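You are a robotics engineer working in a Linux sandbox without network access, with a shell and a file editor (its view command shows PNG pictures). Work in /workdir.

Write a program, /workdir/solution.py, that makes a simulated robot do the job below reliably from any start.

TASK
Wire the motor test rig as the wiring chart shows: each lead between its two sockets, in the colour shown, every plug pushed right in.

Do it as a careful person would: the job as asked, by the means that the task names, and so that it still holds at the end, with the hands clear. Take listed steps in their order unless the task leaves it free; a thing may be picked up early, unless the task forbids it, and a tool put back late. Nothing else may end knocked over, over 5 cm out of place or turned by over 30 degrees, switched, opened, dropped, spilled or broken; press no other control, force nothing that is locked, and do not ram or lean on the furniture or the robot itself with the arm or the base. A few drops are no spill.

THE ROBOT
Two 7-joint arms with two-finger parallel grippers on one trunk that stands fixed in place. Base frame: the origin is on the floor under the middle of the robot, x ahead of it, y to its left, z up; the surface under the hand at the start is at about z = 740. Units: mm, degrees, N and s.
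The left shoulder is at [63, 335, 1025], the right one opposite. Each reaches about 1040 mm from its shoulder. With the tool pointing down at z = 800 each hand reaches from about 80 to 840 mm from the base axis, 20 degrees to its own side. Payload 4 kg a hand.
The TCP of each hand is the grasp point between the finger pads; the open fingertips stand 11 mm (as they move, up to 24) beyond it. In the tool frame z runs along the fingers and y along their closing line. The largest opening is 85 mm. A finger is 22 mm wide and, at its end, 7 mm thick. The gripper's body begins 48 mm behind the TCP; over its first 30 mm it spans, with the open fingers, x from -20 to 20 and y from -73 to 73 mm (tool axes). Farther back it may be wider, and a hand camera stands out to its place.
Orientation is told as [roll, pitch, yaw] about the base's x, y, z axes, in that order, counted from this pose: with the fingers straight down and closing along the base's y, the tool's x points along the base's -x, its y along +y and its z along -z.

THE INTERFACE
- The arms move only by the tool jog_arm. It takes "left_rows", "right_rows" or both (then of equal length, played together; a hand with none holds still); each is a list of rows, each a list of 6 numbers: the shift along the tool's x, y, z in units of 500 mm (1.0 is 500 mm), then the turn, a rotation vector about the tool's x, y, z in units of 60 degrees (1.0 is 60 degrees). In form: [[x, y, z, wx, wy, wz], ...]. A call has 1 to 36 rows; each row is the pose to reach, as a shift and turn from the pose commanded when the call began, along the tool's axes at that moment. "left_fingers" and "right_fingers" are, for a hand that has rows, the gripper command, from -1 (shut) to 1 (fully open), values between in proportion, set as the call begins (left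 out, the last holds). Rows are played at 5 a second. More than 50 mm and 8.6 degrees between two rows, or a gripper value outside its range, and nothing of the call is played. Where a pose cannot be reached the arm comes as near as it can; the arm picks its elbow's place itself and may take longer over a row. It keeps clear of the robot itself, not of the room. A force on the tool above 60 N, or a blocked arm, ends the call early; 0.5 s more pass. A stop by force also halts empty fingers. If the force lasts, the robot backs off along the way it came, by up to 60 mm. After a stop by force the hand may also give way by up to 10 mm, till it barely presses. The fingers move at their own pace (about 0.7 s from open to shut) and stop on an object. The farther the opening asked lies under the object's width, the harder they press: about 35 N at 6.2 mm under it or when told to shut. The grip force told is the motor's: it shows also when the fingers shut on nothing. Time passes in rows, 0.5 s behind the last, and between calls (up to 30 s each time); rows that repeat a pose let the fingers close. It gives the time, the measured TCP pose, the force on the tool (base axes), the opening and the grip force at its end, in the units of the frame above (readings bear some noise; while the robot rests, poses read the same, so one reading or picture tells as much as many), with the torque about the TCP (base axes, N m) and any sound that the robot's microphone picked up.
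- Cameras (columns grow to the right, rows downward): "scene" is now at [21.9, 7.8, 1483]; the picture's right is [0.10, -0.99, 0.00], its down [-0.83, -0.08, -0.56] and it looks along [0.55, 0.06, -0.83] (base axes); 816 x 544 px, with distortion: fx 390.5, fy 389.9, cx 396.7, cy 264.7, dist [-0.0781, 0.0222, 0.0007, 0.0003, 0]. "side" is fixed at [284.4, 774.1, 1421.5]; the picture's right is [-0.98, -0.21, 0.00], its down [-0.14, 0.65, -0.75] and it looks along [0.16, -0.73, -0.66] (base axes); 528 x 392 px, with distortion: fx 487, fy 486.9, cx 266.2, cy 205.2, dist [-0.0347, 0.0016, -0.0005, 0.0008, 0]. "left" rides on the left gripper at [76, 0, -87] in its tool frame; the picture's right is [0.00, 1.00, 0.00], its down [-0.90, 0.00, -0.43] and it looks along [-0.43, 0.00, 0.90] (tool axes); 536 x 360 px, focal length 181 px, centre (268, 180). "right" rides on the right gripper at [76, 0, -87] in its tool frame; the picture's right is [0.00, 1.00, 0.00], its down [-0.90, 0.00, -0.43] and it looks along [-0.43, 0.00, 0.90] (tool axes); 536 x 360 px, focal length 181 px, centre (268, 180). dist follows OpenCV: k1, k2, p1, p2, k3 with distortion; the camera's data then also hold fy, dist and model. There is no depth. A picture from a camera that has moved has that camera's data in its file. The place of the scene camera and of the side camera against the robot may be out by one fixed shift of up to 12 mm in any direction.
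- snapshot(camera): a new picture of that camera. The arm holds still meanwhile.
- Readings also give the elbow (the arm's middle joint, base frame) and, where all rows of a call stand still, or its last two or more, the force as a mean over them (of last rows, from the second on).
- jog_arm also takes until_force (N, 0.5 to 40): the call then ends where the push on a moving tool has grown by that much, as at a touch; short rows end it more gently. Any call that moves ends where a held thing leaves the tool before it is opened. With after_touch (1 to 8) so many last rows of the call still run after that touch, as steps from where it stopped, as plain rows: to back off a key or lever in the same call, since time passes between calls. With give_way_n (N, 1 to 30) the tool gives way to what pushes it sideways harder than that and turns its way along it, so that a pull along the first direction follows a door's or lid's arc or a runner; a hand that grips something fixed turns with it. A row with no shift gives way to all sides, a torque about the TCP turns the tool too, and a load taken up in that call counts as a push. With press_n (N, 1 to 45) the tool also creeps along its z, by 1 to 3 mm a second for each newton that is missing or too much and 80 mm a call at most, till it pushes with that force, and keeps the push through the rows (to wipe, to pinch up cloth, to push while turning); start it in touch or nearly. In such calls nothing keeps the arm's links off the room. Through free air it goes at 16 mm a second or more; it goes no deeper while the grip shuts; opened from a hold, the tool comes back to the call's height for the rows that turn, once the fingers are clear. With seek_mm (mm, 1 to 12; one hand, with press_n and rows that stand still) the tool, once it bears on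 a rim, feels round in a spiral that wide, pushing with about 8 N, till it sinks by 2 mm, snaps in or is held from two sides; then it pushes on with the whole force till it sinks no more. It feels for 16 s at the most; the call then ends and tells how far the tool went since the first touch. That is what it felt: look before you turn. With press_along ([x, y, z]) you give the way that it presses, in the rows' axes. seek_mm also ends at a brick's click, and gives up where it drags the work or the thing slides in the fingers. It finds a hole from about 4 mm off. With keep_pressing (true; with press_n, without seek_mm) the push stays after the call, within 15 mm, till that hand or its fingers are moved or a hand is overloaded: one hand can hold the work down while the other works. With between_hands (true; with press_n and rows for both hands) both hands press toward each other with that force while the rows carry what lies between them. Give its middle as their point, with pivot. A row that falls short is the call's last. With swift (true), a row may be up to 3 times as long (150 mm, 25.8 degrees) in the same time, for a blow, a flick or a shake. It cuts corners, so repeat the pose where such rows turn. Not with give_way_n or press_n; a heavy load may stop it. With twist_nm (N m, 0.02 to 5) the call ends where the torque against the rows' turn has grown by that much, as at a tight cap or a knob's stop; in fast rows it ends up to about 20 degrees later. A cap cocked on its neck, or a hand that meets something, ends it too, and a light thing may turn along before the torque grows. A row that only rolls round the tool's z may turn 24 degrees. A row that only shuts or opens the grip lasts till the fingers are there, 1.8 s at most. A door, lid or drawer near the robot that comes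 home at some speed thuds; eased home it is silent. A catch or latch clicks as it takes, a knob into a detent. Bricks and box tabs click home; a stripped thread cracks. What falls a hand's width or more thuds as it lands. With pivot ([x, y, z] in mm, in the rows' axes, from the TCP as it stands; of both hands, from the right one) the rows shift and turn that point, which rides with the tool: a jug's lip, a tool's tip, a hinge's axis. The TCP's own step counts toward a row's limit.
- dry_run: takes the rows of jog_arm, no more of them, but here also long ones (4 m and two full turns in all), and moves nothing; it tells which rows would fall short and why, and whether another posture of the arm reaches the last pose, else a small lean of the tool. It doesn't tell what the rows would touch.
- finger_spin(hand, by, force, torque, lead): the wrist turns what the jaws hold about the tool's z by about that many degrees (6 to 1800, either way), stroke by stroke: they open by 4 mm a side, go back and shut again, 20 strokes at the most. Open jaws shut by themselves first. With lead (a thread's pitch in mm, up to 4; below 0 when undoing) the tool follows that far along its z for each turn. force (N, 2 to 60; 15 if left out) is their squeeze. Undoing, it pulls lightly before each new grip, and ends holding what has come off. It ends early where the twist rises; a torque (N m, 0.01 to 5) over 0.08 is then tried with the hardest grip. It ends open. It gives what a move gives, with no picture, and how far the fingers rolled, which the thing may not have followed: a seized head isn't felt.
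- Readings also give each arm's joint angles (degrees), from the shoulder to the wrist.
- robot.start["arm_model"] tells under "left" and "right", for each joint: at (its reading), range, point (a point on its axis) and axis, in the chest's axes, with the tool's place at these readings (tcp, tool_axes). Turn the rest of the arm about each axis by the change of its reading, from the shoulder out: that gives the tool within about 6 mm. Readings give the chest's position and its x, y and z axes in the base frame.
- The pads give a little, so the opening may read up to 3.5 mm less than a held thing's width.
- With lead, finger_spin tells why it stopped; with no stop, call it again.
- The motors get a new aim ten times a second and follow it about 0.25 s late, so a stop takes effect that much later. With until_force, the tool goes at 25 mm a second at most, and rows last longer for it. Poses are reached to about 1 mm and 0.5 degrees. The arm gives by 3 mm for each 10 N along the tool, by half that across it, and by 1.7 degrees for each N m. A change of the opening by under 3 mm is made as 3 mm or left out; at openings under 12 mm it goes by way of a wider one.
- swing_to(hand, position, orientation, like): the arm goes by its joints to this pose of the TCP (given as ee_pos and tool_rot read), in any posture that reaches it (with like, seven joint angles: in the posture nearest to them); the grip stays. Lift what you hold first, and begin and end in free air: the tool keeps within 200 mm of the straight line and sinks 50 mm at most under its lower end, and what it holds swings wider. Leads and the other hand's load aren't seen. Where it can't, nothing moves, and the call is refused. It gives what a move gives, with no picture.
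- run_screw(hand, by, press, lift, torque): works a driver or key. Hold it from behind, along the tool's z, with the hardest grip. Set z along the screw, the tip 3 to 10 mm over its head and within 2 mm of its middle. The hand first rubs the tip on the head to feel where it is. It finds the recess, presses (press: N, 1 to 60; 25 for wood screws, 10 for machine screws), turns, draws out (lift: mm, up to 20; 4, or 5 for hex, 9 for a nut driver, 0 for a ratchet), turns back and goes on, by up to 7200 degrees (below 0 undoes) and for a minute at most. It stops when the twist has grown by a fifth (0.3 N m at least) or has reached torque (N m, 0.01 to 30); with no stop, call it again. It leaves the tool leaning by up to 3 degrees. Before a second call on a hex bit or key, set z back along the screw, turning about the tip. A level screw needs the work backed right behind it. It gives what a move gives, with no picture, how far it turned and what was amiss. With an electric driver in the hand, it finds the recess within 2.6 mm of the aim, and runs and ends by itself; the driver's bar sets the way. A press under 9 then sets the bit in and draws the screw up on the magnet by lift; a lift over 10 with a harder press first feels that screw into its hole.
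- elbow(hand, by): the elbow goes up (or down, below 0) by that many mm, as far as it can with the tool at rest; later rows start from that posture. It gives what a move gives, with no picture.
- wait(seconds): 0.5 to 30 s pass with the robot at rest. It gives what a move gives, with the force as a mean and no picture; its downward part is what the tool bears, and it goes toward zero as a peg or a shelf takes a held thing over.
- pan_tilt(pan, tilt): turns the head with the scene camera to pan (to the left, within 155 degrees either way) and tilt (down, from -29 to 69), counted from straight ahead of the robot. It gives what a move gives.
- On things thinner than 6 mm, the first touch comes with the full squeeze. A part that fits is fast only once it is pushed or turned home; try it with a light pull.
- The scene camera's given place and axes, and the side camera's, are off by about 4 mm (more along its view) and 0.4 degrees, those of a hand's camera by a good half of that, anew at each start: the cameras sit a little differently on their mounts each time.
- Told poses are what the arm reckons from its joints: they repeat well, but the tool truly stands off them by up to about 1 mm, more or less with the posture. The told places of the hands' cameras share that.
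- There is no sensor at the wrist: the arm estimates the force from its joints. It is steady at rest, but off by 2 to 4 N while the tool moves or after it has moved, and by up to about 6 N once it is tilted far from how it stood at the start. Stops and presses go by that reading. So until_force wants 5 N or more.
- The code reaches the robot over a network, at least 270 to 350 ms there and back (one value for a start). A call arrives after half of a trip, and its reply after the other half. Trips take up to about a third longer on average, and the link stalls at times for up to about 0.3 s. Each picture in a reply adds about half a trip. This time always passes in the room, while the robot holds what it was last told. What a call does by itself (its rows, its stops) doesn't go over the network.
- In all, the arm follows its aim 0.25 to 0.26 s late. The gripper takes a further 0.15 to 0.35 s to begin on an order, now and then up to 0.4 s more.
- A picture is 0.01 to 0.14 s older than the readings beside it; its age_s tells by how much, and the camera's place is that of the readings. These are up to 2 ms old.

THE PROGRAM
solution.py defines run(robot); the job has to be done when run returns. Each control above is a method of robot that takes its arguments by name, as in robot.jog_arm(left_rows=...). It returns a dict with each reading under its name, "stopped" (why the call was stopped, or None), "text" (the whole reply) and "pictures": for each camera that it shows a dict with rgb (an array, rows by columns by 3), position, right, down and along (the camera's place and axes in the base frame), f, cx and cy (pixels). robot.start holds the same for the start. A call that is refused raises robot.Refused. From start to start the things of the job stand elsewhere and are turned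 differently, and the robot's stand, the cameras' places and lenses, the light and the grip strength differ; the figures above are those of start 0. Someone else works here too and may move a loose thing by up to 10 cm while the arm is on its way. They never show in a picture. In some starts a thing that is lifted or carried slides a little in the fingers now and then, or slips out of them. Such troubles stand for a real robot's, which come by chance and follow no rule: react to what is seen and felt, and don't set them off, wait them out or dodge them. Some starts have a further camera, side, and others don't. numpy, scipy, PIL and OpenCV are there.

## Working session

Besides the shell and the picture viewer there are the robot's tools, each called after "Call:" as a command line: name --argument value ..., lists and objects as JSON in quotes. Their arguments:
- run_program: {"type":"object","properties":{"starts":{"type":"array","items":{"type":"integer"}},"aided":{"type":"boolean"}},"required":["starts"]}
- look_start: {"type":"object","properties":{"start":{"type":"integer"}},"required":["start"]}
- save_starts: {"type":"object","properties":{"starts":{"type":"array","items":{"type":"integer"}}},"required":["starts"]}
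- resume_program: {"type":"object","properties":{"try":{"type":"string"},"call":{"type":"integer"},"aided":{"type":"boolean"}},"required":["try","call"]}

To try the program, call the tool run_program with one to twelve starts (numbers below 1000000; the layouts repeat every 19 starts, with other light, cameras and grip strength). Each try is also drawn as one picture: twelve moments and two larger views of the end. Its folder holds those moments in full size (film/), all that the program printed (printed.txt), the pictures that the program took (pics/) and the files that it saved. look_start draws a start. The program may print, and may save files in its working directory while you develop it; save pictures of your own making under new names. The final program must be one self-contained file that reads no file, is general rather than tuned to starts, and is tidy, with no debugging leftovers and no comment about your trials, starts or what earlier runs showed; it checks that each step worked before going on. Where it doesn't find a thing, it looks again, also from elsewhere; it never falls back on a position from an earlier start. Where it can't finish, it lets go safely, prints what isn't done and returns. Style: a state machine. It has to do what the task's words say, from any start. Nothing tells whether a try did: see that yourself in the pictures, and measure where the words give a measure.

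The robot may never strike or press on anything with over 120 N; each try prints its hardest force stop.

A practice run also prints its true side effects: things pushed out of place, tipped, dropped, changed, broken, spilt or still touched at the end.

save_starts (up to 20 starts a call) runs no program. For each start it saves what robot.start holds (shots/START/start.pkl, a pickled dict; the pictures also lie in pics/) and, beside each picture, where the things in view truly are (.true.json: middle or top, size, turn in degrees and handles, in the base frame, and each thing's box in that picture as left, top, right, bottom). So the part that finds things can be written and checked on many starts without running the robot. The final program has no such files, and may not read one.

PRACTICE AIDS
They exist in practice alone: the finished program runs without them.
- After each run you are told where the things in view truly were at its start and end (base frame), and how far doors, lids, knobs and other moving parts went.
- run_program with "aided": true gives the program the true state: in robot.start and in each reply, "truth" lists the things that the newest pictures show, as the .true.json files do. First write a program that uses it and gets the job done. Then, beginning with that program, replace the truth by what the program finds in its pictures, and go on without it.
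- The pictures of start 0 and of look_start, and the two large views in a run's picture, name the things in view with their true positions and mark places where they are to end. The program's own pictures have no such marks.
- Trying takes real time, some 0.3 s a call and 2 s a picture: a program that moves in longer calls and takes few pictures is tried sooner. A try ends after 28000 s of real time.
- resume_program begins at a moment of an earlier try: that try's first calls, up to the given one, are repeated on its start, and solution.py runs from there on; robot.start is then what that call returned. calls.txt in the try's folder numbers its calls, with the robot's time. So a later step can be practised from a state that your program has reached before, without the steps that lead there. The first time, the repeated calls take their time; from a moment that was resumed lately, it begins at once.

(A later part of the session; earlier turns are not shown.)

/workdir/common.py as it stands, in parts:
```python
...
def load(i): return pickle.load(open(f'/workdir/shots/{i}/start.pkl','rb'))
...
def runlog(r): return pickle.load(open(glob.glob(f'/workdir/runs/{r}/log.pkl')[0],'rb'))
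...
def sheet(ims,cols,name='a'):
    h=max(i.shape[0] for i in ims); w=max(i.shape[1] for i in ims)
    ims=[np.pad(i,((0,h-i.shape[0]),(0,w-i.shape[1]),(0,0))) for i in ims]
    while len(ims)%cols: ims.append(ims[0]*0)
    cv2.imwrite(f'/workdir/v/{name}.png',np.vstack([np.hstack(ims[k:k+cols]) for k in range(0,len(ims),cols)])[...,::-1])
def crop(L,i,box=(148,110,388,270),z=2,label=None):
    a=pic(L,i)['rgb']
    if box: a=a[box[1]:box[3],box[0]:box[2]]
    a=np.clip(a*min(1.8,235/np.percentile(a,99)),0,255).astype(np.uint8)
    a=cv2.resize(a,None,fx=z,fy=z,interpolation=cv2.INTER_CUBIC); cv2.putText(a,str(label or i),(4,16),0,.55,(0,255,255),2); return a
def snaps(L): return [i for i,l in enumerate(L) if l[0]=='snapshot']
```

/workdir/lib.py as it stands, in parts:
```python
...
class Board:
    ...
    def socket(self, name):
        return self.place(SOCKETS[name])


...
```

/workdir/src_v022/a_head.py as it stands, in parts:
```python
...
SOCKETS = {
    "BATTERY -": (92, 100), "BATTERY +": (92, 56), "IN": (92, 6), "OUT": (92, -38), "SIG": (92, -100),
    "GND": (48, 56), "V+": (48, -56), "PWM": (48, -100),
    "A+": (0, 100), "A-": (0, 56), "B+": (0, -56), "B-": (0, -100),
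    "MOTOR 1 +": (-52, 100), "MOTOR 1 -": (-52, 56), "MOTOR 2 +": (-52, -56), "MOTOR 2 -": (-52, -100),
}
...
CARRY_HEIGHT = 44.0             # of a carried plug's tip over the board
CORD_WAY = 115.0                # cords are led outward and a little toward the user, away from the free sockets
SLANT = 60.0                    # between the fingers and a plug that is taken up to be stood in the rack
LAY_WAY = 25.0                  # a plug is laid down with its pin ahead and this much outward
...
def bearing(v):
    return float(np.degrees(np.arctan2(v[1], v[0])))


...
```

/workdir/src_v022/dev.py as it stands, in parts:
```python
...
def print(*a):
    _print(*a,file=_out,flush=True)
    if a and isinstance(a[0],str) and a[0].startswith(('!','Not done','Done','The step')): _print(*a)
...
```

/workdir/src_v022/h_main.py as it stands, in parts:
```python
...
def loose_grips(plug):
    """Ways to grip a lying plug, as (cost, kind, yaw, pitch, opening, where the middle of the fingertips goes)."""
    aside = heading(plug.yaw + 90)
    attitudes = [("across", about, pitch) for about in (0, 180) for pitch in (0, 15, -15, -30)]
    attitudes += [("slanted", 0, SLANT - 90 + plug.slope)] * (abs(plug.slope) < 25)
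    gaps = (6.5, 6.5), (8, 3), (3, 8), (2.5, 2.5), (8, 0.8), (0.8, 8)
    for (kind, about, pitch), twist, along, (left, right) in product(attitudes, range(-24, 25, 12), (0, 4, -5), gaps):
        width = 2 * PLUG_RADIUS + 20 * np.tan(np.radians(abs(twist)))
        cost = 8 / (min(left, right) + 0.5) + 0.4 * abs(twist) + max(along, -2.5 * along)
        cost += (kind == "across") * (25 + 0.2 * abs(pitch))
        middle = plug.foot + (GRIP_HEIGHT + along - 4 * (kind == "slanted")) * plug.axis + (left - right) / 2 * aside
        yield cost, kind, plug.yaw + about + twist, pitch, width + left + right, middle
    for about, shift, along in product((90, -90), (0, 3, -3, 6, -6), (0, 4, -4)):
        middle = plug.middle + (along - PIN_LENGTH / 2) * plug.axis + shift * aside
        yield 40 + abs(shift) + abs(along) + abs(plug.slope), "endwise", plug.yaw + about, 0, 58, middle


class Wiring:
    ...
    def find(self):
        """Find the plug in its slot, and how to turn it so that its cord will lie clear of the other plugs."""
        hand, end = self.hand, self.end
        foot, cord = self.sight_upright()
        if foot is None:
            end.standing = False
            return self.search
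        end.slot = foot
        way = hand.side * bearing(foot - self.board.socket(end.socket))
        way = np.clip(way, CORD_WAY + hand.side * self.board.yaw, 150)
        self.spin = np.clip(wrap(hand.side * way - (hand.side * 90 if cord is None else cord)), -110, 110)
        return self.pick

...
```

```bash
cd /workdir; cp solution_v022.py solution.py; grep -n "=====\|^!\|^grip\|^examine\|^stand \|^down\|^laid" runs/023_start23/log.txt | sed -n 1,400p | awk '{$1=$1};1' | cut -c1-150 | grep -v "choose\|===== aim\|===== insert\|===== carry\|===== pick " | sed -n 1,200p
```

```text
1:===== study_chart None
8:===== survey None
22:===== read_rack None
26:===== find MOTOR 1 +
55:===== find A+
85:===== find MOTOR 1 -
101:! POP 52
112:! no hole MOTOR 1 - 23.9
128:! no hole MOTOR 1 - 2.2
145:! no hole MOTOR 1 - 1.2
162:! no hole MOTOR 1 - 0.7
164:===== stand MOTOR 1 -
165:stand [555.05 181.11 758.26] 5 20 [ 5.66 1.66 17.69] -24
173:! no stand MOTOR 1 - [-0.43 -2.17 0. ] -9.3
181:! no stand MOTOR 1 - [5.14 2.01 0. ] -20.5
189:! no stand MOTOR 1 - [ 2.42 -0.8 0. ] -17.0
191:===== lay_down MOTOR 1 -
195:laid [554.3 280.79 746.78] True [ 0.6 0.41 -3.08]
199:===== inspect MOTOR 1 -
215:! top MOTOR 1 + True 0.4
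220:! top A+ False -8.2
223:===== search A+
244:examine [596.49 207.77 746.89] 0.85 (array([601.13, 213.64, 746.91]), 51, 0)
245:===== pick_loose A+
246:grip A+ across 68 yaw 75 pitch 15 opening 33 crowd 14 plug [596. 208. 747.] 51 0
247:! A+ across
254:down [ 0.63 -0.11 1.71] False
259:===== lay_down A+
262:laid [500.78 304.99 746.88] True [ 1.47 -0.52 6.93]
266:===== search A+
274:examine [500.78 304.99 746.88] 1.16 (array([511.61, 332.89, 747.22]), 106, 0)
275:===== pick_loose A+
276:grip A+ slanted 1 yaw 106 pitch -30 opening 26 crowd 0 plug [514. 326. 747.] 106 0
277:! A+ slanted
283:down [0.54 0.5 0.75] False
288:===== stand A+
289:stand [515.01 181.27 758.26] 125 2 [-16.07 0. 31.95] -60
299:! stood A+ 17
305:===== find A+
336:===== search MOTOR 1 -
344:examine [554.3 280.79 746.78] 1.1 (array([552.42, 306.01, 747.72]), 83, 0)
345:===== pick_loose MOTOR 1 -
346:grip MOTOR 1 - slanted 1 yaw 83 pitch -30 opening 26 crowd 0 plug [551. 299. 748.] 83 0
347:! MOTOR 1 - slanted
353:down [ 0.27 -0.23 -0.33] False
358:===== stand MOTOR 1 -
359:stand [515.01 181.27 758.26] 125 6 [-16.89 0. 31.67] -60
369:! stood MOTOR 1 - 16
375:===== find MOTOR 1 -
401:! no hole MOTOR 1 - 4.9
417:! no hole MOTOR 1 - 2.7
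440:===== seat MOTOR 1 -
444:! top MOTOR 1 - False -8.2
447:===== search MOTOR 1 -
468:examine [456.68 305.01 747.57] 1.12 (array([450.42, 300.18, 748.15]), -135, 0)
469:===== pick_loose MOTOR 1 -
470:grip MOTOR 1 - slanted 14 yaw -135 pitch -30 opening 26 crowd 0 plug [456. 305. 748.] -135 0
471:! MOTOR 1 - slanted
478:down [-0.35 0.54 -0.32] False
483:===== stand MOTOR 1 -
484:stand [515.01 181.27 758.26] 125 2 [-17.54 0. 31.32] -60
495:! stood MOTOR 1 - 16
501:===== find MOTOR 1 -
533:===== find A-
537:===== search A-
558:examine [526.69 82.82 779.86] 1.05 (array([530.58, 90.95, 782.33]), 67, 0)
559:===== pick_loose A-
560:grip A- slanted 110 yaw 67 pitch -30 opening 22 crowd 104 plug [528. 84. 782.] 67 0
561:===== haul A-
573:! POP 325
577:! haul A- None
606:===== search A-
614:examine [583.08 280.96 746.86] 1.1 (array([598.41, 304.2 , 756.76]), -171, 26)
615:===== pick_loose A-
616:grip A- across 38 yaw -171 pitch 0 opening 26 crowd 0 plug [605. 305. 754.] -171 26
617:! A- across
623:down [ 0.28 -0.63 0.02] False
628:===== lay_down A-
632:laid [535.08 280.96 746.86] True [0.21 0.29 9.45]
636:===== search A-
644:examine [535.08 280.96 746.86] 0.97 (array([545.26, 285.49, 749.54]), 132, 0)
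645:===== pick_loose A-
646:grip A- slanted 1 yaw 132 pitch -30 opening 26 crowd 0 plug [550. 280. 750.] 132 0
647:! A- slanted
653:down [ 0.07 -0.38 -0.22] False
658:===== stand A-
659:stand [595.08 180.96 758.26] 125 2 [-17.95 -0. 30.23] -60
663:===== lay_down A-
667:laid [597.08 280.96 746.86] True [-0.19 -0.18 5.09]
671:===== search A-
679:examine [597.08 280.96 746.86] 0.93 (array([604.81, 281.32, 749.84]), 101, 0)
680:===== pick_loose A-
681:grip A- slanted 1 yaw 101 pitch -30 opening 26 crowd 0 plug [606. 274. 750.] 101 0
682:! A- slanted
688:down [ 0.02 -0.06 -0.12] False
693:===== stand A-
694:stand [555.05 181.11 758.26] 125 6 [-17.94 -0. 29.82] -60
698:===== lay_down A-
702:laid [531.08 280.96 746.86] True [0.51 0.21 5.28]
706:===== search A-
714:examine [531.08 280.96 746.86] 1.05 (array([540.43, 278.88, 754.19]), 122, 21)
715:===== pick_loose A-
716:grip A- slanted 1 yaw 122 pitch -9 opening 26 crowd 0 plug [544. 273. 752.] 122 21
717:! A- slanted
723:down [ 0.03 -0.19 -0.19] False
728:===== stand A-
729:stand [515.01 181.27 758.26] 125 172 [-19.94 -0. 12.44] -101
734:===== lay_down A-
738:laid [595.08 280.96 746.86] True [ 0.45 -0.26 7.2 ]
742:===== search A-
750:examine [595.08 280.96 746.86] 0.8 (array([601.11, 281.71, 749.96]), 86, 0)
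751:===== pick_loose A-
752:grip A- slanted 6 yaw 74 pitch -30 opening 30 crowd 0 plug [601. 274. 750.] 86 0
753:! A- slanted
759:down [-0.3 -0.08 -0.25] False
764:===== stand A-
765:stand [474.97 181.42 758.26] 120 15 [-17.33 0. 29.28] -61
769:===== lay_down A-
773:laid [525.08 280.96 746.86] True [0.47 0.23 5.7 ]
777:===== search A-
785:examine [525.08 280.96 746.86] 1.08 (array([533.78, 280.85, 756.02]), 112, 25)
786:===== pick_loose A-
787:grip A- across 29 yaw 112 pitch 0 opening 26 crowd 0 plug [536. 275. 753.] 112 25
788:! A- across
794:down [ 0.06 -0.28 1.94] False
799:===== lay_down A-
802:laid [593.08 280.96 746.86] True [0.7 0.31 7.36]
806:===== search A-
814:examine [593.08 280.96 746.86] 0.83 (array([596.96, 283.29, 750.55]), 76, 0)
815:===== pick_loose A-
816:grip A- slanted 1 yaw 76 pitch -30 opening 26 crowd 0 plug [595. 276. 751.] 76 0
817:! A- slanted
823:down [ 0.43 0.08 -0.42] False
828:===== stand A-
829:stand [595.08 180.96 758.26] 125 27 [-18.07 0. 29.07] -60
833:===== lay_down A-
837:laid [519.08 280.96 746.86] True [-0.08 0.25 6.3 ]
841:===== search A-
849:examine [519.08 280.96 746.86] 0.82 (array([528.9 , 277.65, 750.08]), 114, 0)
850:===== pick_loose A-
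851:grip A- slanted 1 yaw 114 pitch -30 opening 26 crowd 0 plug [532. 271. 750.] 114 0
852:! A- slanted
858:down [-0.4 -0.32 -0.32] False
863:===== stand A-
864:stand [555.05 181.11 758.26] 125 31 [-18.05 -0. 29.49] -60
868:===== lay_down A-
872:laid [591.08 280.96 746.86] True [0.57 0.53 5.53]
876:===== search A-
884:examine [591.08 280.96 746.86] 1.07 (array([598.4 , 280.1 , 755.68]), 85, 24)
885:===== pick_loose A-
886:grip A- slanted 1 yaw 85 pitch -6 opening 26 crowd 0 plug [598. 273. 753.] 85 24
887:! A- slanted
893:down [ 0.26 0.31 -0.91] False
898:===== stand A-
899:stand [515.01 181.27 758.26] 125 230 [-18.67 0. 8.67] -108
902:===== lay_down A-
906:laid [521.08 280.96 746.86] True [ 0.23 -0.21 7.88]
910:===== search A-
918:examine [521.08 280.96 746.86] 0.9 (array([531.62, 283.21, 751. ]), 111, 0)
919:===== pick_loose A-
920:grip A- slanted 1 yaw 111 pitch -30 opening 26 crowd 0 plug [534. 276. 751.] 111 0
921:! A- slanted
927:down [ 1.11 0.5 -0.67] False
932:===== stand A-
933:stand [474.97 181.42 758.26] 120 40 [-18.23 0. 29.18] -60
937:===== lay_down A-
941:laid [591.08 280.96 746.86] True [0.47 0.01 4.25]
945:===== search A-
953:examine [591.08 280.96 746.86] 1.08 (array([596.93, 276.75, 755.17]), 81, 24)
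954:===== pick_loose A-
955:grip A- slanted 1 yaw 81 pitch -6 opening 26 crowd 0 plug [596. 270. 752.] 81 24
956:! A- slanted
962:down [ 0.38 0.01 -0.41] False
967:===== stand A-
968:stand [595.08 180.96 758.26] 125 242 [-18.97 0. 8.86] -107
971:===== lay_down A-
975:laid [521.08 280.96 746.86] True [-0.26 0.06 8.11]
980:===== search A-
988:examine [521.08 280.96 746.86] 1.09 (array([531.8 , 284.98, 755.54]), 109, 24)
989:===== pick_loose A-
990:grip A- slanted 1 yaw 109 pitch -6 opening 26 crowd 0 plug [534. 278. 753.] 109 24
991:! A- slanted
997:down [-0.22 0.23 -0.57] False
1002:===== stand A-
1003:stand [555.05 181.11 758.26] 125 248 [-18.79 -0. 8.43] -107
1006:===== lay_down A-
1010:laid [591.08 280.96 746.86] True [ 0.14 -0.2 8.38]
1016:===== search A-
1024:examine [591.08 280.96 746.86] 1.09 (array([599.05, 279.96, 756.06]), 96, 25)
1025:===== pick_loose A-
1026:grip A- slanted 1 yaw 96 pitch -5 opening 26 crowd 0 plug [600. 273. 753.] 96 25
1027:! A- slanted
1033:down [-0.07 0.11 -0.69] False
1038:===== lay_down A-
1041:laid [523.08 280.96 746.86] True [-0.25 0.36 8.95]
1045:===== find GND
1074:===== seat GND
1079:! top GND True 0.3
1082:===== find BATTERY -
1112:===== find BATTERY +
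```

```bash
cd /workdir && sed -n 55,112p runs/023_start23/log.txt | cut -c1-190; echo ...; sed -n 645,668p runs/023_start23/log.txt | cut -c1-190;  sed -n 716,736p runs/023_start23/log.txt | cut -c1-190
```

```text
===== find A+
  #30 69.1 l [522.4, 193.9, 839.7] [0.0, -0.1, 60.2] F [1.7, 0.0, 1.5] o 27.6 j7 90 {'fingers': -0.36} 
  #31 snapshot left
plug [514.78 180.99 758.26] [-0.23 -0.28  0.  ] 0.67 cord 90.0
===== pick A+
  #32 72.2 l [514.7, 181.4, 822.5] [0.0, -0.1, 20.1] F [0.0, -1.4, -0.1] o 27.6 j7 119  
  #33 74.2 l [514.2, 180.6, 795.0] [0.0, -0.1, 19.8] F [1.0, 0.4, 1.2] o 27.6 j7 118  
  #34 75.8 l [514.4, 180.2, 795.3] [-0.1, -0.1, 19.7] F [0.8, -0.7, 1.1] o 12.8 j7 118 {'fingers': -1.0} 
===== carry A+
  #35 79.7 l [614.0, 107.0, 869.0] [0.2, 0.1, 73.3] F [1.6, 0.1, -0.7] o 12.8 j7 77  
===== aim A+
  #36 snapshot left
rings 8 [ 0.01 -0.16  0.   -0.01]
aim (array([-0.62,  0.94, -0.05]), 0.0)
  #37 82.9 l [614.6, 105.8, 836.5] [0.2, 0.1, 73.3] F [0.3, -1.0, -1.0] o 12.8 j7 76 {'l_force': 12} 
  #38 snapshot left
rings 8 [0.09 0.26 0.01 0.02]
aim (array([-0.81,  0.37, -0.05]), -0.1)
===== insert A+
  #39 85.1 l [613.8, 104.4, 831.7] [-0.2, -0.2, 73.3] F [0.2, 0.0, -0.6] o 12.8 j7 76 {'l_force': 12} 
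  #40 87.5 l [613.9, 106.0, 821.8] [0.0, 0.5, 73.3] F [-1.0, -0.9, 0.9] o 12.8 j7 76 {'l_force': 6} row 8 (left): the force on the tool changed by as much as wa
touch 4.4
  #41 89.2 l [614.2, 106.0, 817.1] [0.0, 0.5, 73.3] F [-2.0, -0.1, 5.1] o 12.8 j7 76 {'press_n': 10, 'e_way_n': 1} 
direct 9.1
sought 9.1
  #42 91.6 l [614.1, 105.7, 810.9] [-0.4, 0.2, 73.4] F [-1.3, 0.0, 19.8] o 12.8 j7 76 {'press_n': 20, 'e_way_n': 1} heard: snap
RESULT A+ True 15.3 miss [-0.66  0.37 -0.  ] bias [ 0.13  0.3  -0.  ]
  #43 93.5 l [614.0, 105.7, 810.8] [-0.3, 0.2, 73.4] F [-0.1, -0.3, -1.4] o 27.1 j7 75 {'fingers': -0.36} 
  #44 95.2 l [611.0, 107.2, 846.4] [0.1, 0.1, 73.0] F [-0.1, 0.2, -0.3] o 27.1 j7 76  
===== choose A+
===== find MOTOR 1 -
  #45 97.5 l [562.5, 194.5, 840.3] [0.0, -0.2, 60.2] F [1.1, -0.3, 0.2] o 27.1 j7 91 {'fingers': -0.36} 
  #46 snapshot left
plug [554.3  180.79 758.26] [-0.75 -0.33  0.  ] 0.66 cord 90.0
===== pick MOTOR 1 -
  #47 100.1 l [554.0, 180.2, 821.7] [0.0, 0.3, 40.1] F [0.4, 0.2, 1.1] o 27.1 j7 106  
  #48 101.9 l [554.3, 181.0, 795.7] [-0.2, 0.0, 40.0] F [3.2, -1.6, 1.2] o 27.6 j7 104  
  #49 104.3 l [555.7, 178.6, 798.5] [-0.5, -0.3, 39.7] F [1.6, -4.0, 7.1] o 12.8 j7 104 {'fingers': -1.0} 
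===== carry MOTOR 1 -
  #50 107.8 l [558.2, 69.2, 869.7] [0.5, -0.2, 61.3] F [1.7, 0.6, -2.3] o 12.4 j7 79  
===== aim MOTOR 1 -
  #51 snapshot left
searched [-8.  4.  0.  3.] 12 0
rings 12 [-0.28  2.48  0.    0.08]
aim (array([-12.08,   1.1 ,  -3.1 ]), -18.4)
  #52 110.5 l [550.3, 74.3, 872.2] [0.2, 18.8, 61.3] F [1.9, 1.0, -0.5] o 12.4 j7 93  heard: pop
! POP 52
  #53 113.1 l [550.9, 74.9, 836.6] [-0.2, 18.4, 61.1] F [-0.1, -0.3, -1.4] o 12.4 j7 94 {'l_force': 12} 
  #54 snapshot left
rings 11 [-0.36  0.02  0.   -0.02]
aim (array([0.9 , 0.2 , 0.31]), 0.3)
===== insert MOTOR 1 -
  #55 115.3 l [550.2, 74.6, 832.6] [0.2, 18.1, 61.2] F [0.7, -0.5, -1.2] o 12.4 j7 93 {'l_force': 12} 
  #56 117.8 l [550.5, 74.2, 824.2] [0.0, 18.0, 61.0] F [1.1, -0.1, -0.8] o 12.8 j7 93 {'l_force': 6} row 8 (left): the force on the tool changed by as much as wa
touch 3.4
  #57 122.4 l [548.9, 69.0, 803.7] [0.2, 17.9, 61.1] F [-1.7, 0.6, 2.3] o 12.8 j7 93 {'press_n': 10, 'seek_mm': 4} went : [-0.1, -3.0, -16.6] | row 2 (left): it sank and bears again, or is h
sought 23.9
! no hole MOTOR 1 - 23.9
...
===== pick_loose A-
grip A- slanted 1 yaw 132 pitch -30 opening 26 crowd 0 plug [550. 280. 750.] 132 0
! A- slanted
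  #372 895.0 l [594.4, 356.2, 844.3] [0.0, -0.3, 89.9] F [2.2, -0.7, -0.1] o 27.1 j7 96 {'fingers': -0.36} 
  #373 snapshot left
  #374 898.9 l [560.6, 269.5, 845.6] [0.3, -29.7, 132.1] F [2.5, 0.0, -1.2] o 27.1 j7 40 {'fingers': -0.39} 
  #375 902.6 l [559.8, 270.1, 783.8] [0.1, -30.1, 131.8] F [1.0, -1.0, -0.3] o 27.1 j7 39 {'l_force': 10} 
  #376 905.3 l [559.8, 269.0, 766.2] [0.0, -30.2, 131.8] F [1.8, -1.3, 2.0] o 27.1 j7 38 {'l_force': 6} 
down [ 0.07 -0.38 -0.22] False
  #377 906.8 l [559.8, 269.0, 766.3] [0.1, -30.1, 131.8] F [2.7, -1.6, 0.2] o 27.1 j7 39  
  #378 908.2 l [559.8, 268.8, 766.8] [-0.2, -29.9, 131.9] F [2.6, -2.7, 1.4] o 12.8 j7 38 {'fingers': -1.0} 
  #379 911.5 l [559.6, 269.4, 796.0] [-0.2, -29.9, 132.0] F [1.4, 0.8, -0.5] o 12.8 j7 39 {'l_force': 8} 
  #380 913.8 l [559.9, 269.1, 869.3] [-0.3, -29.9, 132.0] F [2.0, -2.0, -0.5] o 12.8 j7 41  
===== stand A-
stand [595.08 180.96 758.26] 125 2 [-17.95  -0.    30.23] -60
  #381 918.5 l [583.9, 194.9, 831.4] [-0.1, 60.0, 124.9] F [0.8, 0.8, -2.0] o 12.8 j7 134  
  #382 snapshot left
slanted (array([-7.94, 11.02,  1.64]), -80.3) [-3.92  3.96 -0.  ]
===== lay_down A-
  #383 924.5 l [584.5, 267.3, 868.7] [-3.7, -21.1, 36.1] F [1.5, -2.7, 0.0] o 12.8 j7 104  
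  #384 926.8 l [583.8, 274.9, 804.6] [-0.3, -29.6, 25.1] F [1.2, -0.9, -1.4] o 12.8 j7 89  
  #385 929.9 l [583.5, 274.9, 769.2] [-0.4, -30.1, 25.1] F [-0.1, -2.2, 1.6] o 12.8 j7 86 {'l_force': 6} row 11 (left): the force on the tool changed by as much as w
laid [597.08 280.96 746.86] True [-0.19 -0.18  5.09]
  #386 931.5 l [583.7, 275.2, 768.8] [-0.4, -30.2, 25.1] F [1.3, -1.5, 1.3] o 27.6 j7 86 {'fingers': -0.36} 
grip A- slanted 1 yaw 122 pitch -9 opening 26 crowd 0 plug [544. 273. 752.] 122 21
! A- slanted
  #416 997.0 l [594.9, 357.2, 843.9] [-0.1, 0.1, 90.1] F [1.3, 0.4, 0.4] o 27.6 j7 89 {'fingers': -0.36} 
  #417 snapshot left
  #418 1000.4 l [547.3, 267.8, 844.8] [-0.1, -9.3, 122.2] F [1.7, -0.5, 1.1] o 27.6 j7 45 {'fingers': -0.39} 
  #419 1004.1 l [547.5, 267.5, 783.0] [0.0, -9.4, 122.6] F [0.8, -2.3, 0.0] o 27.6 j7 44 {'l_force': 10} 
  #420 1006.8 l [547.7, 267.3, 765.2] [0.0, -9.4, 122.7] F [0.4, -2.8, 1.0] o 27.6 j7 44 {'l_force': 6} 
down [ 0.03 -0.19 -0.19] False
  #421 1008.2 l [547.8, 267.3, 765.2] [0.0, -9.4, 122.6] F [1.5, -2.9, -0.4] o 27.6 j7 44  
  #422 1009.7 l [547.5, 267.0, 766.0] [-0.1, -9.9, 122.6] F [0.4, -3.1, 0.7] o 12.8 j7 43 {'fingers': -1.0} 
  #423 1012.9 l [547.6, 267.2, 795.1] [-0.2, -9.9, 122.7] F [0.8, -1.3, -0.2] o 12.8 j7 44 {'l_force': 8} 
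  #424 1015.4 l [548.3, 268.1, 870.0] [0.2, -9.9, 122.1] F [1.4, -0.9, -0.3] o 12.8 j7 46  
===== stand A-
stand [515.01 181.27 758.26] 125 172 [-19.94  -0.    12.44] -101
  #425 1020.8 l [525.4, 227.9, 869.7] [94.7, 39.7, -141.3] F [2.6, 1.1, -1.6] o 12.8 j7 146  
  #426 1024.7 l [505.5, 194.2, 816.8] [-179.7, 79.3, -54.9] F [1.2, 1.3, -2.1] o 12.8 j7 165  
  #427 snapshot left
slanted (array([-0.41, -1.19, -0.14]), -100.2) [-0.54 -0.66  0.  ]
===== lay_down A-
  #428 1030.5 l [565.0, 254.5, 869.4] [-44.6, 23.3, 12.9] F [-0.3, 2.1, -0.9] o 12.8 j7 154  
  #429 1034.0 l [588.1, 278.6, 801.6] [-0.1, -9.9, 24.9] F [-0.1, -0.3, 0.0] o 12.8 j7 111  
```

```bash
cd /workdir && cat src/d2_lying.py; sed -n 636,645p runs/023_start23/log.txt | cut -c1-100; sed -n 706,715p runs/023_start23/log.txt | cut -c1-100; python - <<'E'
from common import *
L=runlog('023_start23')
S=snaps(L)
ids=[46,51]+[i for i in S if 365<i<372]+[382]+[i for i in S if 409<i<416]+[427]
print(ids)
sheet([crop(L,i,(148,90,388,270),1.25) for i in ids],4)
E
```

```text
class Loose:
    """A plug that lies somewhere: the middle of its body, and the bearing and slope of its pin."""

    def __init__(self, x, y, z, yaw, slope=0.0):
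        self.middle, self.yaw, self.slope = np.array([x, y, z], float), float(yaw), float(slope)
        self.axis = -np.cos(np.radians(slope)) * heading(yaw) - np.sin(np.radians(slope)) * UP
        self.foot = self.middle - self.axis * BODY_LENGTH / 2

    def reversed(self):
        return Loose(*self.middle, self.yaw + 180, -self.slope)


def spot_loose(views, colour, area, levels):
    """The middles of plug-sized patches of the colour on these levels, the strongest first."""
    step, spots = 2.0, []
    thick = cv2.getStructuringElement(cv2.MORPH_ELLIPSE, (5, 5))
    for level in levels:
        grid = level_grid(*area, level + PLUG_RADIUS, step)
        seen = np.array([view.shows(grid) for view in views])
        maps = np.array([cv2.morphologyEx(view.sample(view.patches(colour), grid), cv2.MORPH_OPEN, thick)
                         for view in views])
        score = ndimage.gaussian_filter((maps * seen).sum(0) / np.maximum(seen.sum(0), 2), 2.5)
        peaks = (score == ndimage.maximum_filter(score, 11)) & (score > 0.2)
        spots += zip(score[peaks], grid[peaks])
    return [place for _, place in sorted(spots, key=lambda spot: -spot[0])]


def fit_loose(views, colour, guess):
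    """The lying plug that fits the views best near the guess, and its score."""
    views = [view for view in views if view.shows(guess)]
    if len(views) < 2:
        return None, 0.0

    def scores(poses):
        slope = np.radians(poses[:, 4:])
        axes = -np.cos(slope) * heading(poses[:, 3]) - np.sin(slope) * UP
        feet = poses[:, :3] - axes * BODY_LENGTH / 2
        fits = [body_score(view, view.patches(colour), feet, axes) for view in views]
        return np.mean(fits, 0) - 0.002 * np.abs(poses[:, 2] - guess[2])

    def refine(poses, tipping):
        """Climb from the best of the poses: the score reached, and its pose."""
        steps = np.unique(np.array(list(product((-1, 0, 1), repeat=5))) * (1, 1, 1.3, 4, tipping), axis=0)
        best = poses[np.argmax(scores(poses))]
        for size in (2, 2, 2, 2, 1, 1, 1, 0.5, 0.5):
            poses = best + size * steps
            fits = scores(poses)
            weight = np.clip(fits - fits.max() + 0.01, 0, None)
            best = weight @ poses / weight.sum()
        return fits.max(), best

    places = guess + level_grid((-9, 10), (-9, 10), 0, 3).reshape(-1, 3)
    coarse = np.array([(*place, *angles) for place in places for angles in product(range(0, 360, 15), (0, 25, 60))])
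    sloped = refine(coarse, 5)
    flat = refine(np.r_[coarse[::3], [sloped[1] * (1, 1, 1, 1, 0)]], 0)
    score, best = sloped if sloped[0] > flat[0] + 0.07 else flat
    ways = [Loose(*best), Loose(*best).reversed()]
    evidence = [pin_evidence(views, colour, way) for way in ways]
    return ways[np.argmax(evidence)], float(score + 0.12 * max(evidence))


def pin_evidence(views, colour, plug):
    """How well the views show a brass pin, and the cord's stub, at what is taken for the plug's foot."""
    pin = plug.foot - plug.axis * np.arange(4.0, 13.1, 1.5)[:, None]
    across = heading(plug.yaw + 90)
    roll = np.radians(np.arange(-30.0, 211.0, 15.0))[:, None, None]
    spokes = np.cos(roll) * across + np.sin(roll) * np.cross(across, plug.axis)
    stub = plug.foot + CORD_HEIGHT * plug.axis + spokes * np.arange(8.0, 17.0, 2.0)[:, None]
    ridges, stubs = [], []
    for view in views:
        tones = np.sqrt(view.rgb / view.white)
        aside = unit(np.cross(plug.foot - view.position, plug.axis))
        lines = [view.sample(tones, pin + offset * aside) for offset in np.arange(-5, 5.1, 1.0)]
        brass = [line[:, :2].mean(1) - line[:, 2] for line in lines]
        ridges.append(max(np.median(brass[k] - np.maximum(brass[k - 4], brass[k + 4])) for k in (4, 5, 6)))
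        stubs.append(view.sample(view.likeness(colour), stub).min(1))
    return min(np.mean(ridges) / 0.06, 1.5) + np.mean(stubs, 0).max()


===== search A-
search A-
  #366 886.8 l [479.8, 357.0, 844.9] [0.1, 0.2, 89.9] F [2.3, 0.6, 1.0] o 27.1 j7 98 {'fingers': -0.
  #367 snapshot left
  #368 889.7 l [535.2, 311.9, 843.5] [0.1, 0.2, 89.9] F [1.0, -1.0, -0.2] o 27.1 j7 91 {'fingers': -
  #369 snapshot left
  #370 892.3 l [580.5, 357.2, 844.9] [0.0, -0.3, 89.9] F [1.4, -1.0, -0.3] o 27.1 j7 96 {'fingers': 
  #371 snapshot left
examine [535.08 280.96 746.86] 0.97 (array([545.26, 285.49, 749.54]), 132, 0)
===== pick_loose A-
===== search A-
search A-
  #410 988.6 l [475.8, 357.0, 844.0] [0.0, 0.1, 89.7] F [1.5, 1.7, -0.1] o 27.6 j7 89 {'fingers': -0
  #411 snapshot left
  #412 991.6 l [531.7, 312.3, 844.6] [0.1, -0.3, 90.2] F [1.1, -0.4, -1.2] o 27.6 j7 83 {'fingers': 
  #413 snapshot left
  #414 994.2 l [575.9, 357.0, 844.3] [-0.1, 0.1, 90.1] F [0.2, 1.0, 0.4] o 27.6 j7 89 {'fingers': -0
  #415 snapshot left
examine [531.08 280.96 746.86] 1.05 (array([540.43, 278.88, 754.19]), 122, 21)
===== pick_loose A-
[46, 51, 367, 369, 371, 382, 411, 413, 415, 427]
```

View /workdir/v/a.png

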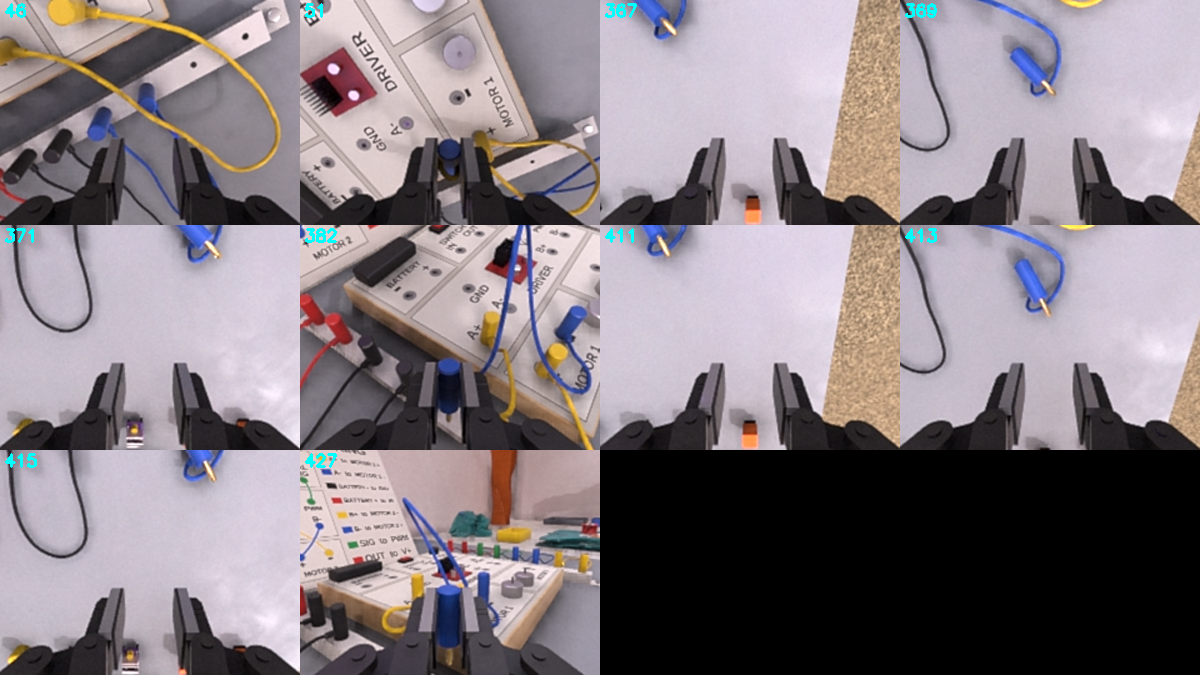

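```bash
cd /workdir && cat src/x1.py src/drop.py st.py; cat src/b_view.py; sed -n 1,26p runs/023_start23/log.txt | cut -c1-160; ls runs
```

```text
def run(robot):
    l,r=Hand(robot,'left'),Hand(robot,'right')
    r.park(); l.park()
    l.travel(np.array([450,110,980.]),tool_axes(90),980,opening=20)
    R=tool_axes(-90,85); cam=np.array([450,-130,1080.])
    r.travel(cam-R@[76,0,-87],R,1000); r.look()
    l.grip(56); r.look()
    l.move((np.array([450,110,980.]),tool_axes(0)),opening=20); r.look()
# dev only: let go of some plugs on the way, to practise the recovery
_W2=Wiring
class Wiring(_W2):
    drops=None
    def carry(self):
        hand,end=self.hand,self.end
        if self.drops is None:
            self.rng=np.random.default_rng(int(abs(sum(self.robot.start['left_joint angles']))*10)+SEED)
            lying=any(not e.standing for e in self.ends if e is not end) or end.tries>1
            self.drops=[] if lying else list(self.rng.choice(8,2,replace=False))
        k=self.ends.index(end)
        if k in self.drops:
            self.drops.remove(k)
            place,axes=self.over(self.board.socket(end.socket),CARRY_HEIGHT)
            f=self.rng.uniform(0.05,1); top=np.r_[hand.position[:2],place[2]]
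            sw=Rotation.from_matrix(hand.axes.T@axes).as_rotvec(degrees=True)
            hand.move(hand.position+25*UP,top,(top+f*(place-top),hand.axes@turn(sw,f)),step=20)
            print('DROP',end.socket,round(f,2))
            return self.lost
        return super().carry()
SEED=1
import re,sys,glob,numpy as np
for pre in sys.argv[1:]:
    R=[]
    for f in sorted(glob.glob(f'runs/{pre}*/log.txt')):
        t=open(f).read()
        for blk in t.split('===== insert')[1:]:
            blk=blk.split('=====')[0]
            m=re.search(r'RESULT (.*) (True|False) (\S+) miss \[(.*?)\]',blk)
            if not m: continue
            touch=float(re.search(r'touch (\S+)',blk).group(1)); sought=float(re.search(r'sought (\S+)',blk).group(1))
            w=re.search(r'went : \[(.*?)\]',blk); w=np.array(w.group(1).split(','),float) if w else np.zeros(3)
            ts=[float(x) for x in re.findall(r'#\d+ (\S+) [lr] ',blk)]
            R.append((m.group(2)=='True',touch,sought,np.hypot(*w[:2]),np.hypot(*np.array(m.group(4).split(),float)[:2]),ts[2]-ts[1],float(m.group(3))))
    R=np.array(R); print(pre,len(R),'no snap',int((R[:,0]==0).sum()),'touch pct',np.percentile(R[:,1],[5,25,50,75,95]),'miss',np.percentile(R[:,4],[50,90,99]).round(1),'home',np.median(R[R[:,0]==1,6]))
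    for lo,hi in ((-9,1),(1,3),(3,4.5),(4.5,9)):
        s=R[(R[:,1]>=lo)&(R[:,1]<hi)]
        if len(s): print('  touch',lo,hi,len(s),'nosnap',int((s[:,0]==0).sum()),'went>1.2',int((s[:,3]>1.2).sum()),'nosnap&went',int(((s[:,3]>1.2)&(s[:,0]==0)).sum()),'long',int((s[:,5]>6).sum()))
# ---------------------------------------------------------------------------------------- pictures

class View:
    """A picture with its camera. `mount` corrects the camera's told place (shift, turn; own axes)."""

    def __init__(self, picture, mount=np.zeros(6), white=None):
        self.picture = picture
        self.rgb = np.asarray(picture["rgb"], np.float32)
        self.white = white
        self._maps = {}
        self.set_mount(mount)

    def set_mount(self, mount):
        told = np.stack([self.picture[k] for k in ("right", "down", "along")], 1)
        self.position = np.asarray(self.picture["position"], float) + told @ mount[:3]
        self.axes = told @ Rotation.from_rotvec(mount[3:], degrees=True).as_matrix()

    def project(self, points):
        p = self.picture
        d = (np.asarray(points, float) - self.position) @ self.axes
        depth = np.maximum(d[..., 2], 1e-3)
        x, y = np.clip(d[..., 0] / depth, -3, 3), np.clip(d[..., 1] / depth, -3, 3)
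        if p.get("dist") is not None:
            k1, k2, p1, p2, k3 = p["dist"]
            r = x * x + y * y
            gain = 1 + k1 * r + k2 * r ** 2 + k3 * r ** 3
            x, y = (x * gain + 2 * p1 * x * y + p2 * (r + 2 * x * x),
                    y * gain + p1 * (r + 2 * y * y) + 2 * p2 * x * y)
        return np.stack([p["f"] * x + p["cx"], p.get("fy", p["f"]) * y + p["cy"]], -1)

    def sees(self, points, margin=2):
        uv = self.project(points)
        size = np.array(self.rgb.shape[1::-1])
        return np.all((uv >= margin) & (uv < size - margin - 1), -1)

    def shows(self, points):
        """Whether a hand camera sees the points past its nearly shut fingers."""
        u, v = np.moveaxis(self.project(points) - (self.picture["cx"], self.picture["cy"]), -1, 0)
        return self.sees(points, 12) & ((v < 8) | (np.abs(u) > 45 + 1.45 * v))

    def sample(self, image, points):
        """The image's values at these places; 0 outside the picture."""
        uv = self.project(points)
        coords = [uv[..., 1], uv[..., 0]]
        if image.ndim == 2:
            return ndimage.map_coordinates(image, coords, order=1)
        return np.stack([ndimage.map_coordinates(image[..., k], coords, order=1) for k in range(3)], -1)

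    @property
    def grey(self):
        if "grey" not in self._maps:
            self._maps["grey"] = self.rgb.mean(2)
        return self._maps["grey"]

    def likeness(self, colour):
        if colour not in self._maps:
            smooth = cv2.GaussianBlur(self.rgb, (0, 0), 0.6)
            self._maps[colour] = likeness(smooth / self.white, colour).astype(np.float32)
        return self._maps[colour]

    def patches(self, colour):
        """Like `likeness`, but black counts only where it is darker than what lies around it."""
        if ("patches", colour) not in self._maps:
            patches = self.likeness(colour).copy()
            if colour == "black":
                grey = cv2.GaussianBlur(self.grey, (0, 0), 0.8) + 3
                around = cv2.morphologyEx(grey, cv2.MORPH_CLOSE, cv2.getStructuringElement(cv2.MORPH_ELLIPSE, (27, 27)))
                patches *= ramp(1 - grey / around, 0.12, 0.35)
            self._maps["patches", colour] = patches
        return self._maps["patches", colour]

    def hide(self, colour, corners):
        """Take a known thing out of the patches of its colour."""
        if np.all((corners - self.position) @ self.axes[:, 2] > 10):
            cv2.fillConvexPoly(self.patches(colour), cv2.convexHull(self.project(corners).round().astype(np.int32)), 0)


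def likeness(rgb, colour):
    """How much each pixel (white is 1, 1, 1) looks like the colour, from 0 to 1."""
    r, g, b = rgb[..., 0], rgb[..., 1], rgb[..., 2]
    top = np.maximum(np.maximum(r, g), b)
    scale = top + 0.04
    if colour == "yellow":
        return ramp((np.minimum(r, g) - b) / scale, 0.22, 0.45)
    if colour == "red":
        return ramp((r - np.maximum(g, b)) / scale, 0.25, 0.5) * ramp(np.abs(g - b) / scale, 0.3, 0.15)
    if colour == "blue":
        return ramp((b - np.maximum(r, g)) / scale, 0.12, 0.3)
    if colour == "green":
        return ramp((g - np.maximum(r, b)) / scale, 0.08, 0.28)
    spread = top - np.minimum(np.minimum(r, g), b)
    return ramp(top, 0.5, 0.28) * ramp(spread, 0.14, 0.07)


def level_grid(x_range, y_range, z, step):
    x, y = np.meshgrid(np.arange(*x_range, step), np.arange(*y_range, step), indexing="ij")
    return np.stack([x, y, np.full_like(x, z, dtype=float)], -1)


===== study_chart None
  #1 3.9 l [350.5, 480.0, 1030.1] [-0.1, -0.1, 79.8] F [0.7, -2.1, -0.4] o 85.2 j7 124  
  #2 swing_to left [350.0, 480.0, 1030.0] [0.0, 0.0, 80.0] [-27.0, 5.0, 0.0, 105.0, 0.0, 70.0, 127.0]
  #3 10.5 r [349.0, -480.3, 1030.1] [-0.1, 0.0, -80.0] F [-0.2, -0.7, -0.7] o 85.2 j7 126  
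  #4 swing_to right [350.0, -480.0, 1030.0] [0.0, 0.0, -80.0] [-27.0, 5.0, 0.0, 105.0, 0.0, 70.0, 127.0]
  #5 snapshot scene
chart None [603.    6.  774.   -4.5] 8
===== survey None
  #6 22.6 l [644.3, 126.6, 903.7] [0.1, 0.3, 30.2] F [0.9, -0.6, -0.9] o 85.2 j7 121  
  #7 snapshot left
[608.21   6.   777.55  -3.64] 13
  #8 25.7 l [618.4, 36.4, 867.7] [0.0, 20.1, 45.0] F [0.5, 1.3, -0.3] o 85.2 j7 109  
  #9 snapshot left
[608.58   7.27 776.81  -3.58] 14
  #10 29.2 l [595.8, 67.9, 857.3] [19.7, -0.1, 69.9] F [1.8, -1.5, 0.7] o 85.2 j7 81  
  #11 snapshot left
[609.13   6.89 776.38  -3.66] 10
  #12 32.5 l [629.0, 181.7, 906.1] [-0.1, -0.2, 90.2] F [0.0, -0.2, 1.0] o 85.2 j7 70  
  #13 snapshot left
[608.98   7.37 777.16  -3.66] 7
mount [ 0.78 -1.33  2.26 -0.02  0.13  0.29] [606.89   7.3  774.26  -3.86] white [210.69 195.77 196.31]
===== read_rack None
  #14 snapshot left
[474.97 181.42 758.26] [755.23 180.35 758.26] ['yellow', 'blue', 'black', 'red'] [0.67 0.62 0.82 0.86 0.84 0.8  0.71 0.77]
===== choose None
===== find MOTOR 1 +
003_start0
004_start0
005_start0
005_start18
005_start2
005_start5
006_start10
006_start11
006_start12
006_start13
006_start14
006_start2
006_start3
006_start4
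006_start6
006_start7
006_start8
006_start9
007_start14
008_start14
009_start14
010_start10
010_start11
010_start12
010_start13
010_start2
010_start3
010_start4
010_start5
010_start6
010_start7
010_start8
010_start9
011_start1
011_start14
011_start15
011_start16
011_start17
011_start18
011_start19
011_start20
011_start29
011_start34
011_start4
011_start8
012_start9
013_start9
014_start1
014_start15
014_start20
014_start34
015_start1
015_start10
015_start15
015_start2
015_start20
015_start3
015_start34
015_start5
015_start6
015_start7
016_start10
016_start15
016_start2
016_start3
016_start34
016_start5
016_start6
016_start7
017_start10
017_start11
017_start12
017_start2
017_start3
017_start5
017_start6
017_start7
018_start0
018_start13
018_start16
018_start18
018_start4
018_start5
018_start8
018_start9
019_start100
019_start101
019_start102
019_start103
019_start104
019_start105
019_start106
019_start107
019_start108
019_start110
019_start115
019_start116
020_start109
020_start111
020_start112
020_start113
020_start114
020_start117
020_start118
020_start119
020_start120
020_start121
020_start129
020_start134
021_start118
021_start134
021_start148
021_start153
021_start167
021_start172
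021_start186
021_start191
022_start200
022_start201
022_start202
022_start203
022_start204
022_start205
022_start206
022_start207
022_start208
022_start209
022_start210
022_start213
023_start207
023_start213
023_start23
023_start4
```

```bash
cd /workdir && cat > t9.py <<'E'
import glob,json,cv2,numpy as np,sys
from common import sheet
ims=[]
hand=sys.argv[1]; nth=int(sys.argv[2])
runs=sorted(glob.glob('runs/019*')+glob.glob('runs/020*')+glob.glob('runs/022*'),key=lambda r:int(r.split('start')[1])%19)
for r in runs:
    fs=[f for f in sorted(glob.glob(r+f'/pics/*_{hand}.png')) if '/000_' not in f][5:]
    P=[json.load(open(f[:-4]+'.json'))['position'] for f in fs]
    # a find picture is followed by a high and a low aim picture
    k=[i for i in range(len(fs)-2) if P[i+1][2]-P[i+2][2]>25 and np.hypot(P[i+1][0]-P[i+2][0],P[i+1][1]-P[i+2][1])<15]
    if len(k)<=nth: continue
    im=cv2.imread(fs[k[nth]])[105:225,193:343,::-1]
    im=np.clip(im*min(1.8,235/np.percentile(im,99)),0,255).astype(np.uint8); im=cv2.resize(im,None,fx=4/3,fy=4/3,interpolation=cv2.INTER_CUBIC)
    n=int(r.split('start')[1]); cv2.putText(im,f'{n%19}/{n}',(4,16),0,.5,(255,0,255),2); ims.append(im)
sheet(ims,6)
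E
python t9.py left 2
```

```text
(no output)
```

View /workdir/v/a.png

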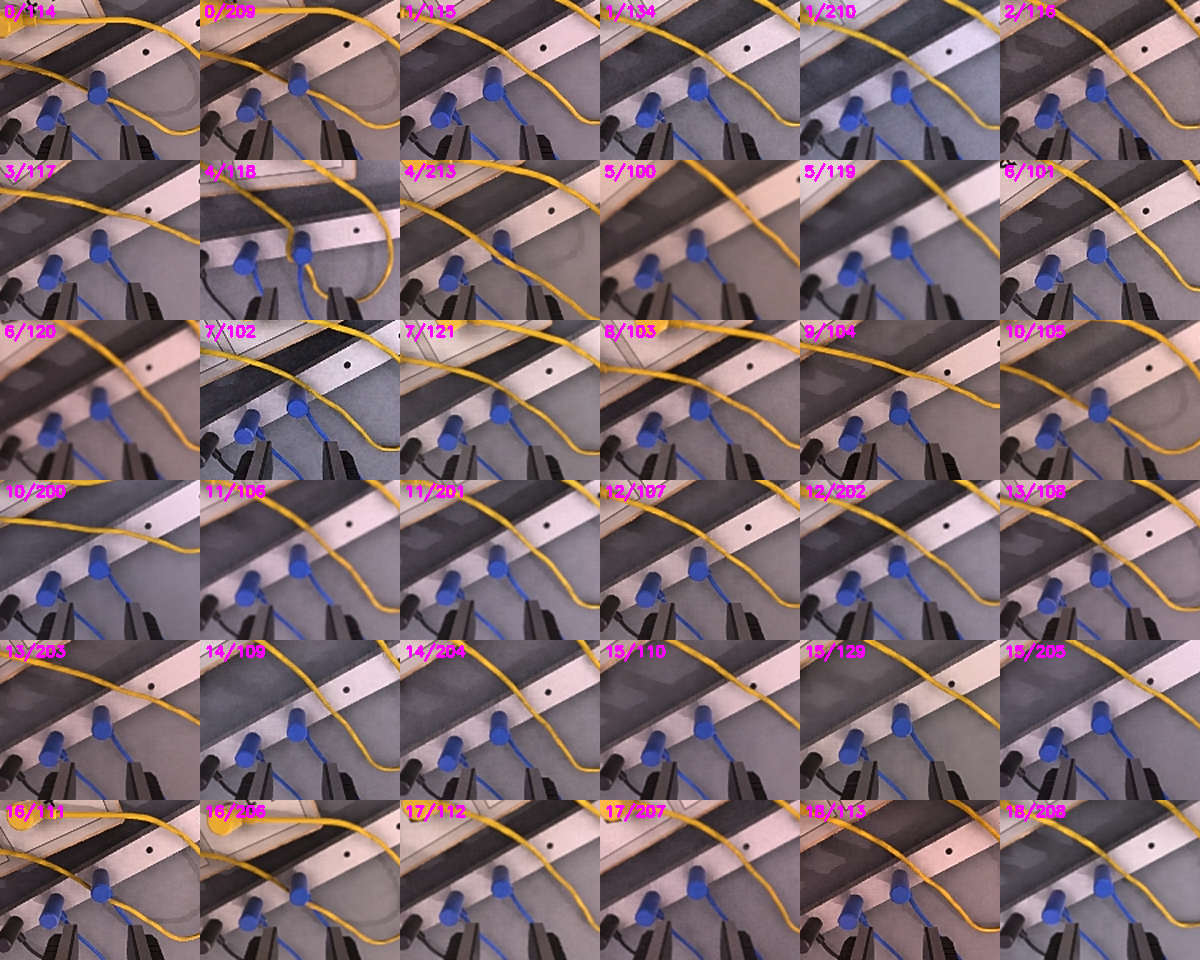

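```bash
cd /workdir && python - <<'E'
p='src/h_main.py'
s=open(p).read()
old="""        way = hand.side * bearing(foot - self.board.socket(end.socket))
        way = np.clip(way, CORD_WAY + hand.side * self.board.yaw, 150)
"""
new="""        way = hand.side * (bearing(foot - self.board.socket(end.socket)) - self.board.yaw)
        at_edge = abs(SOCKETS[end.socket][1]) > 80
        way = np.clip(way + CORD_SWEEP * at_edge, *CORD_WAYS) + hand.side * self.board.yaw
"""
assert old in s
s=s.replace(old,new)
old="SLANT - 90 + plug.slope)] * (abs(plug.slope) < 25)"
assert old in s
s=s.replace(old,"max(SLANT - 90 - plug.slope, -44))] * (abs(plug.slope) < 27)")
open(p,'w').write(s)
p='src/a_head.py'
s=open(p).read()
old="CORD_WAY = 115.0                # cords are led outward and a little toward the user, away from the free sockets\n"
new="""CORD_WAYS = 115.0, 168.0        # cords are led outward and toward the user, away from the free sockets
CORD_SWEEP = 30.0               # from the board's edge so much more, to pass the plugs that wait in the rack
"""
assert old in s
open(p,'w').write(s.replace(old,new))
E
cat > src/short2.py <<'E'
# dev only: the first plugs of the left side, and a look at the next
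_W3=Wiring
class Wiring(_W3):
    def pick(self):
        if sum(e.done for e in self.ends)>=2: return None
        return super().pick()
E
./mk.sh short2.py dev.py
```

```text
(no output)
```

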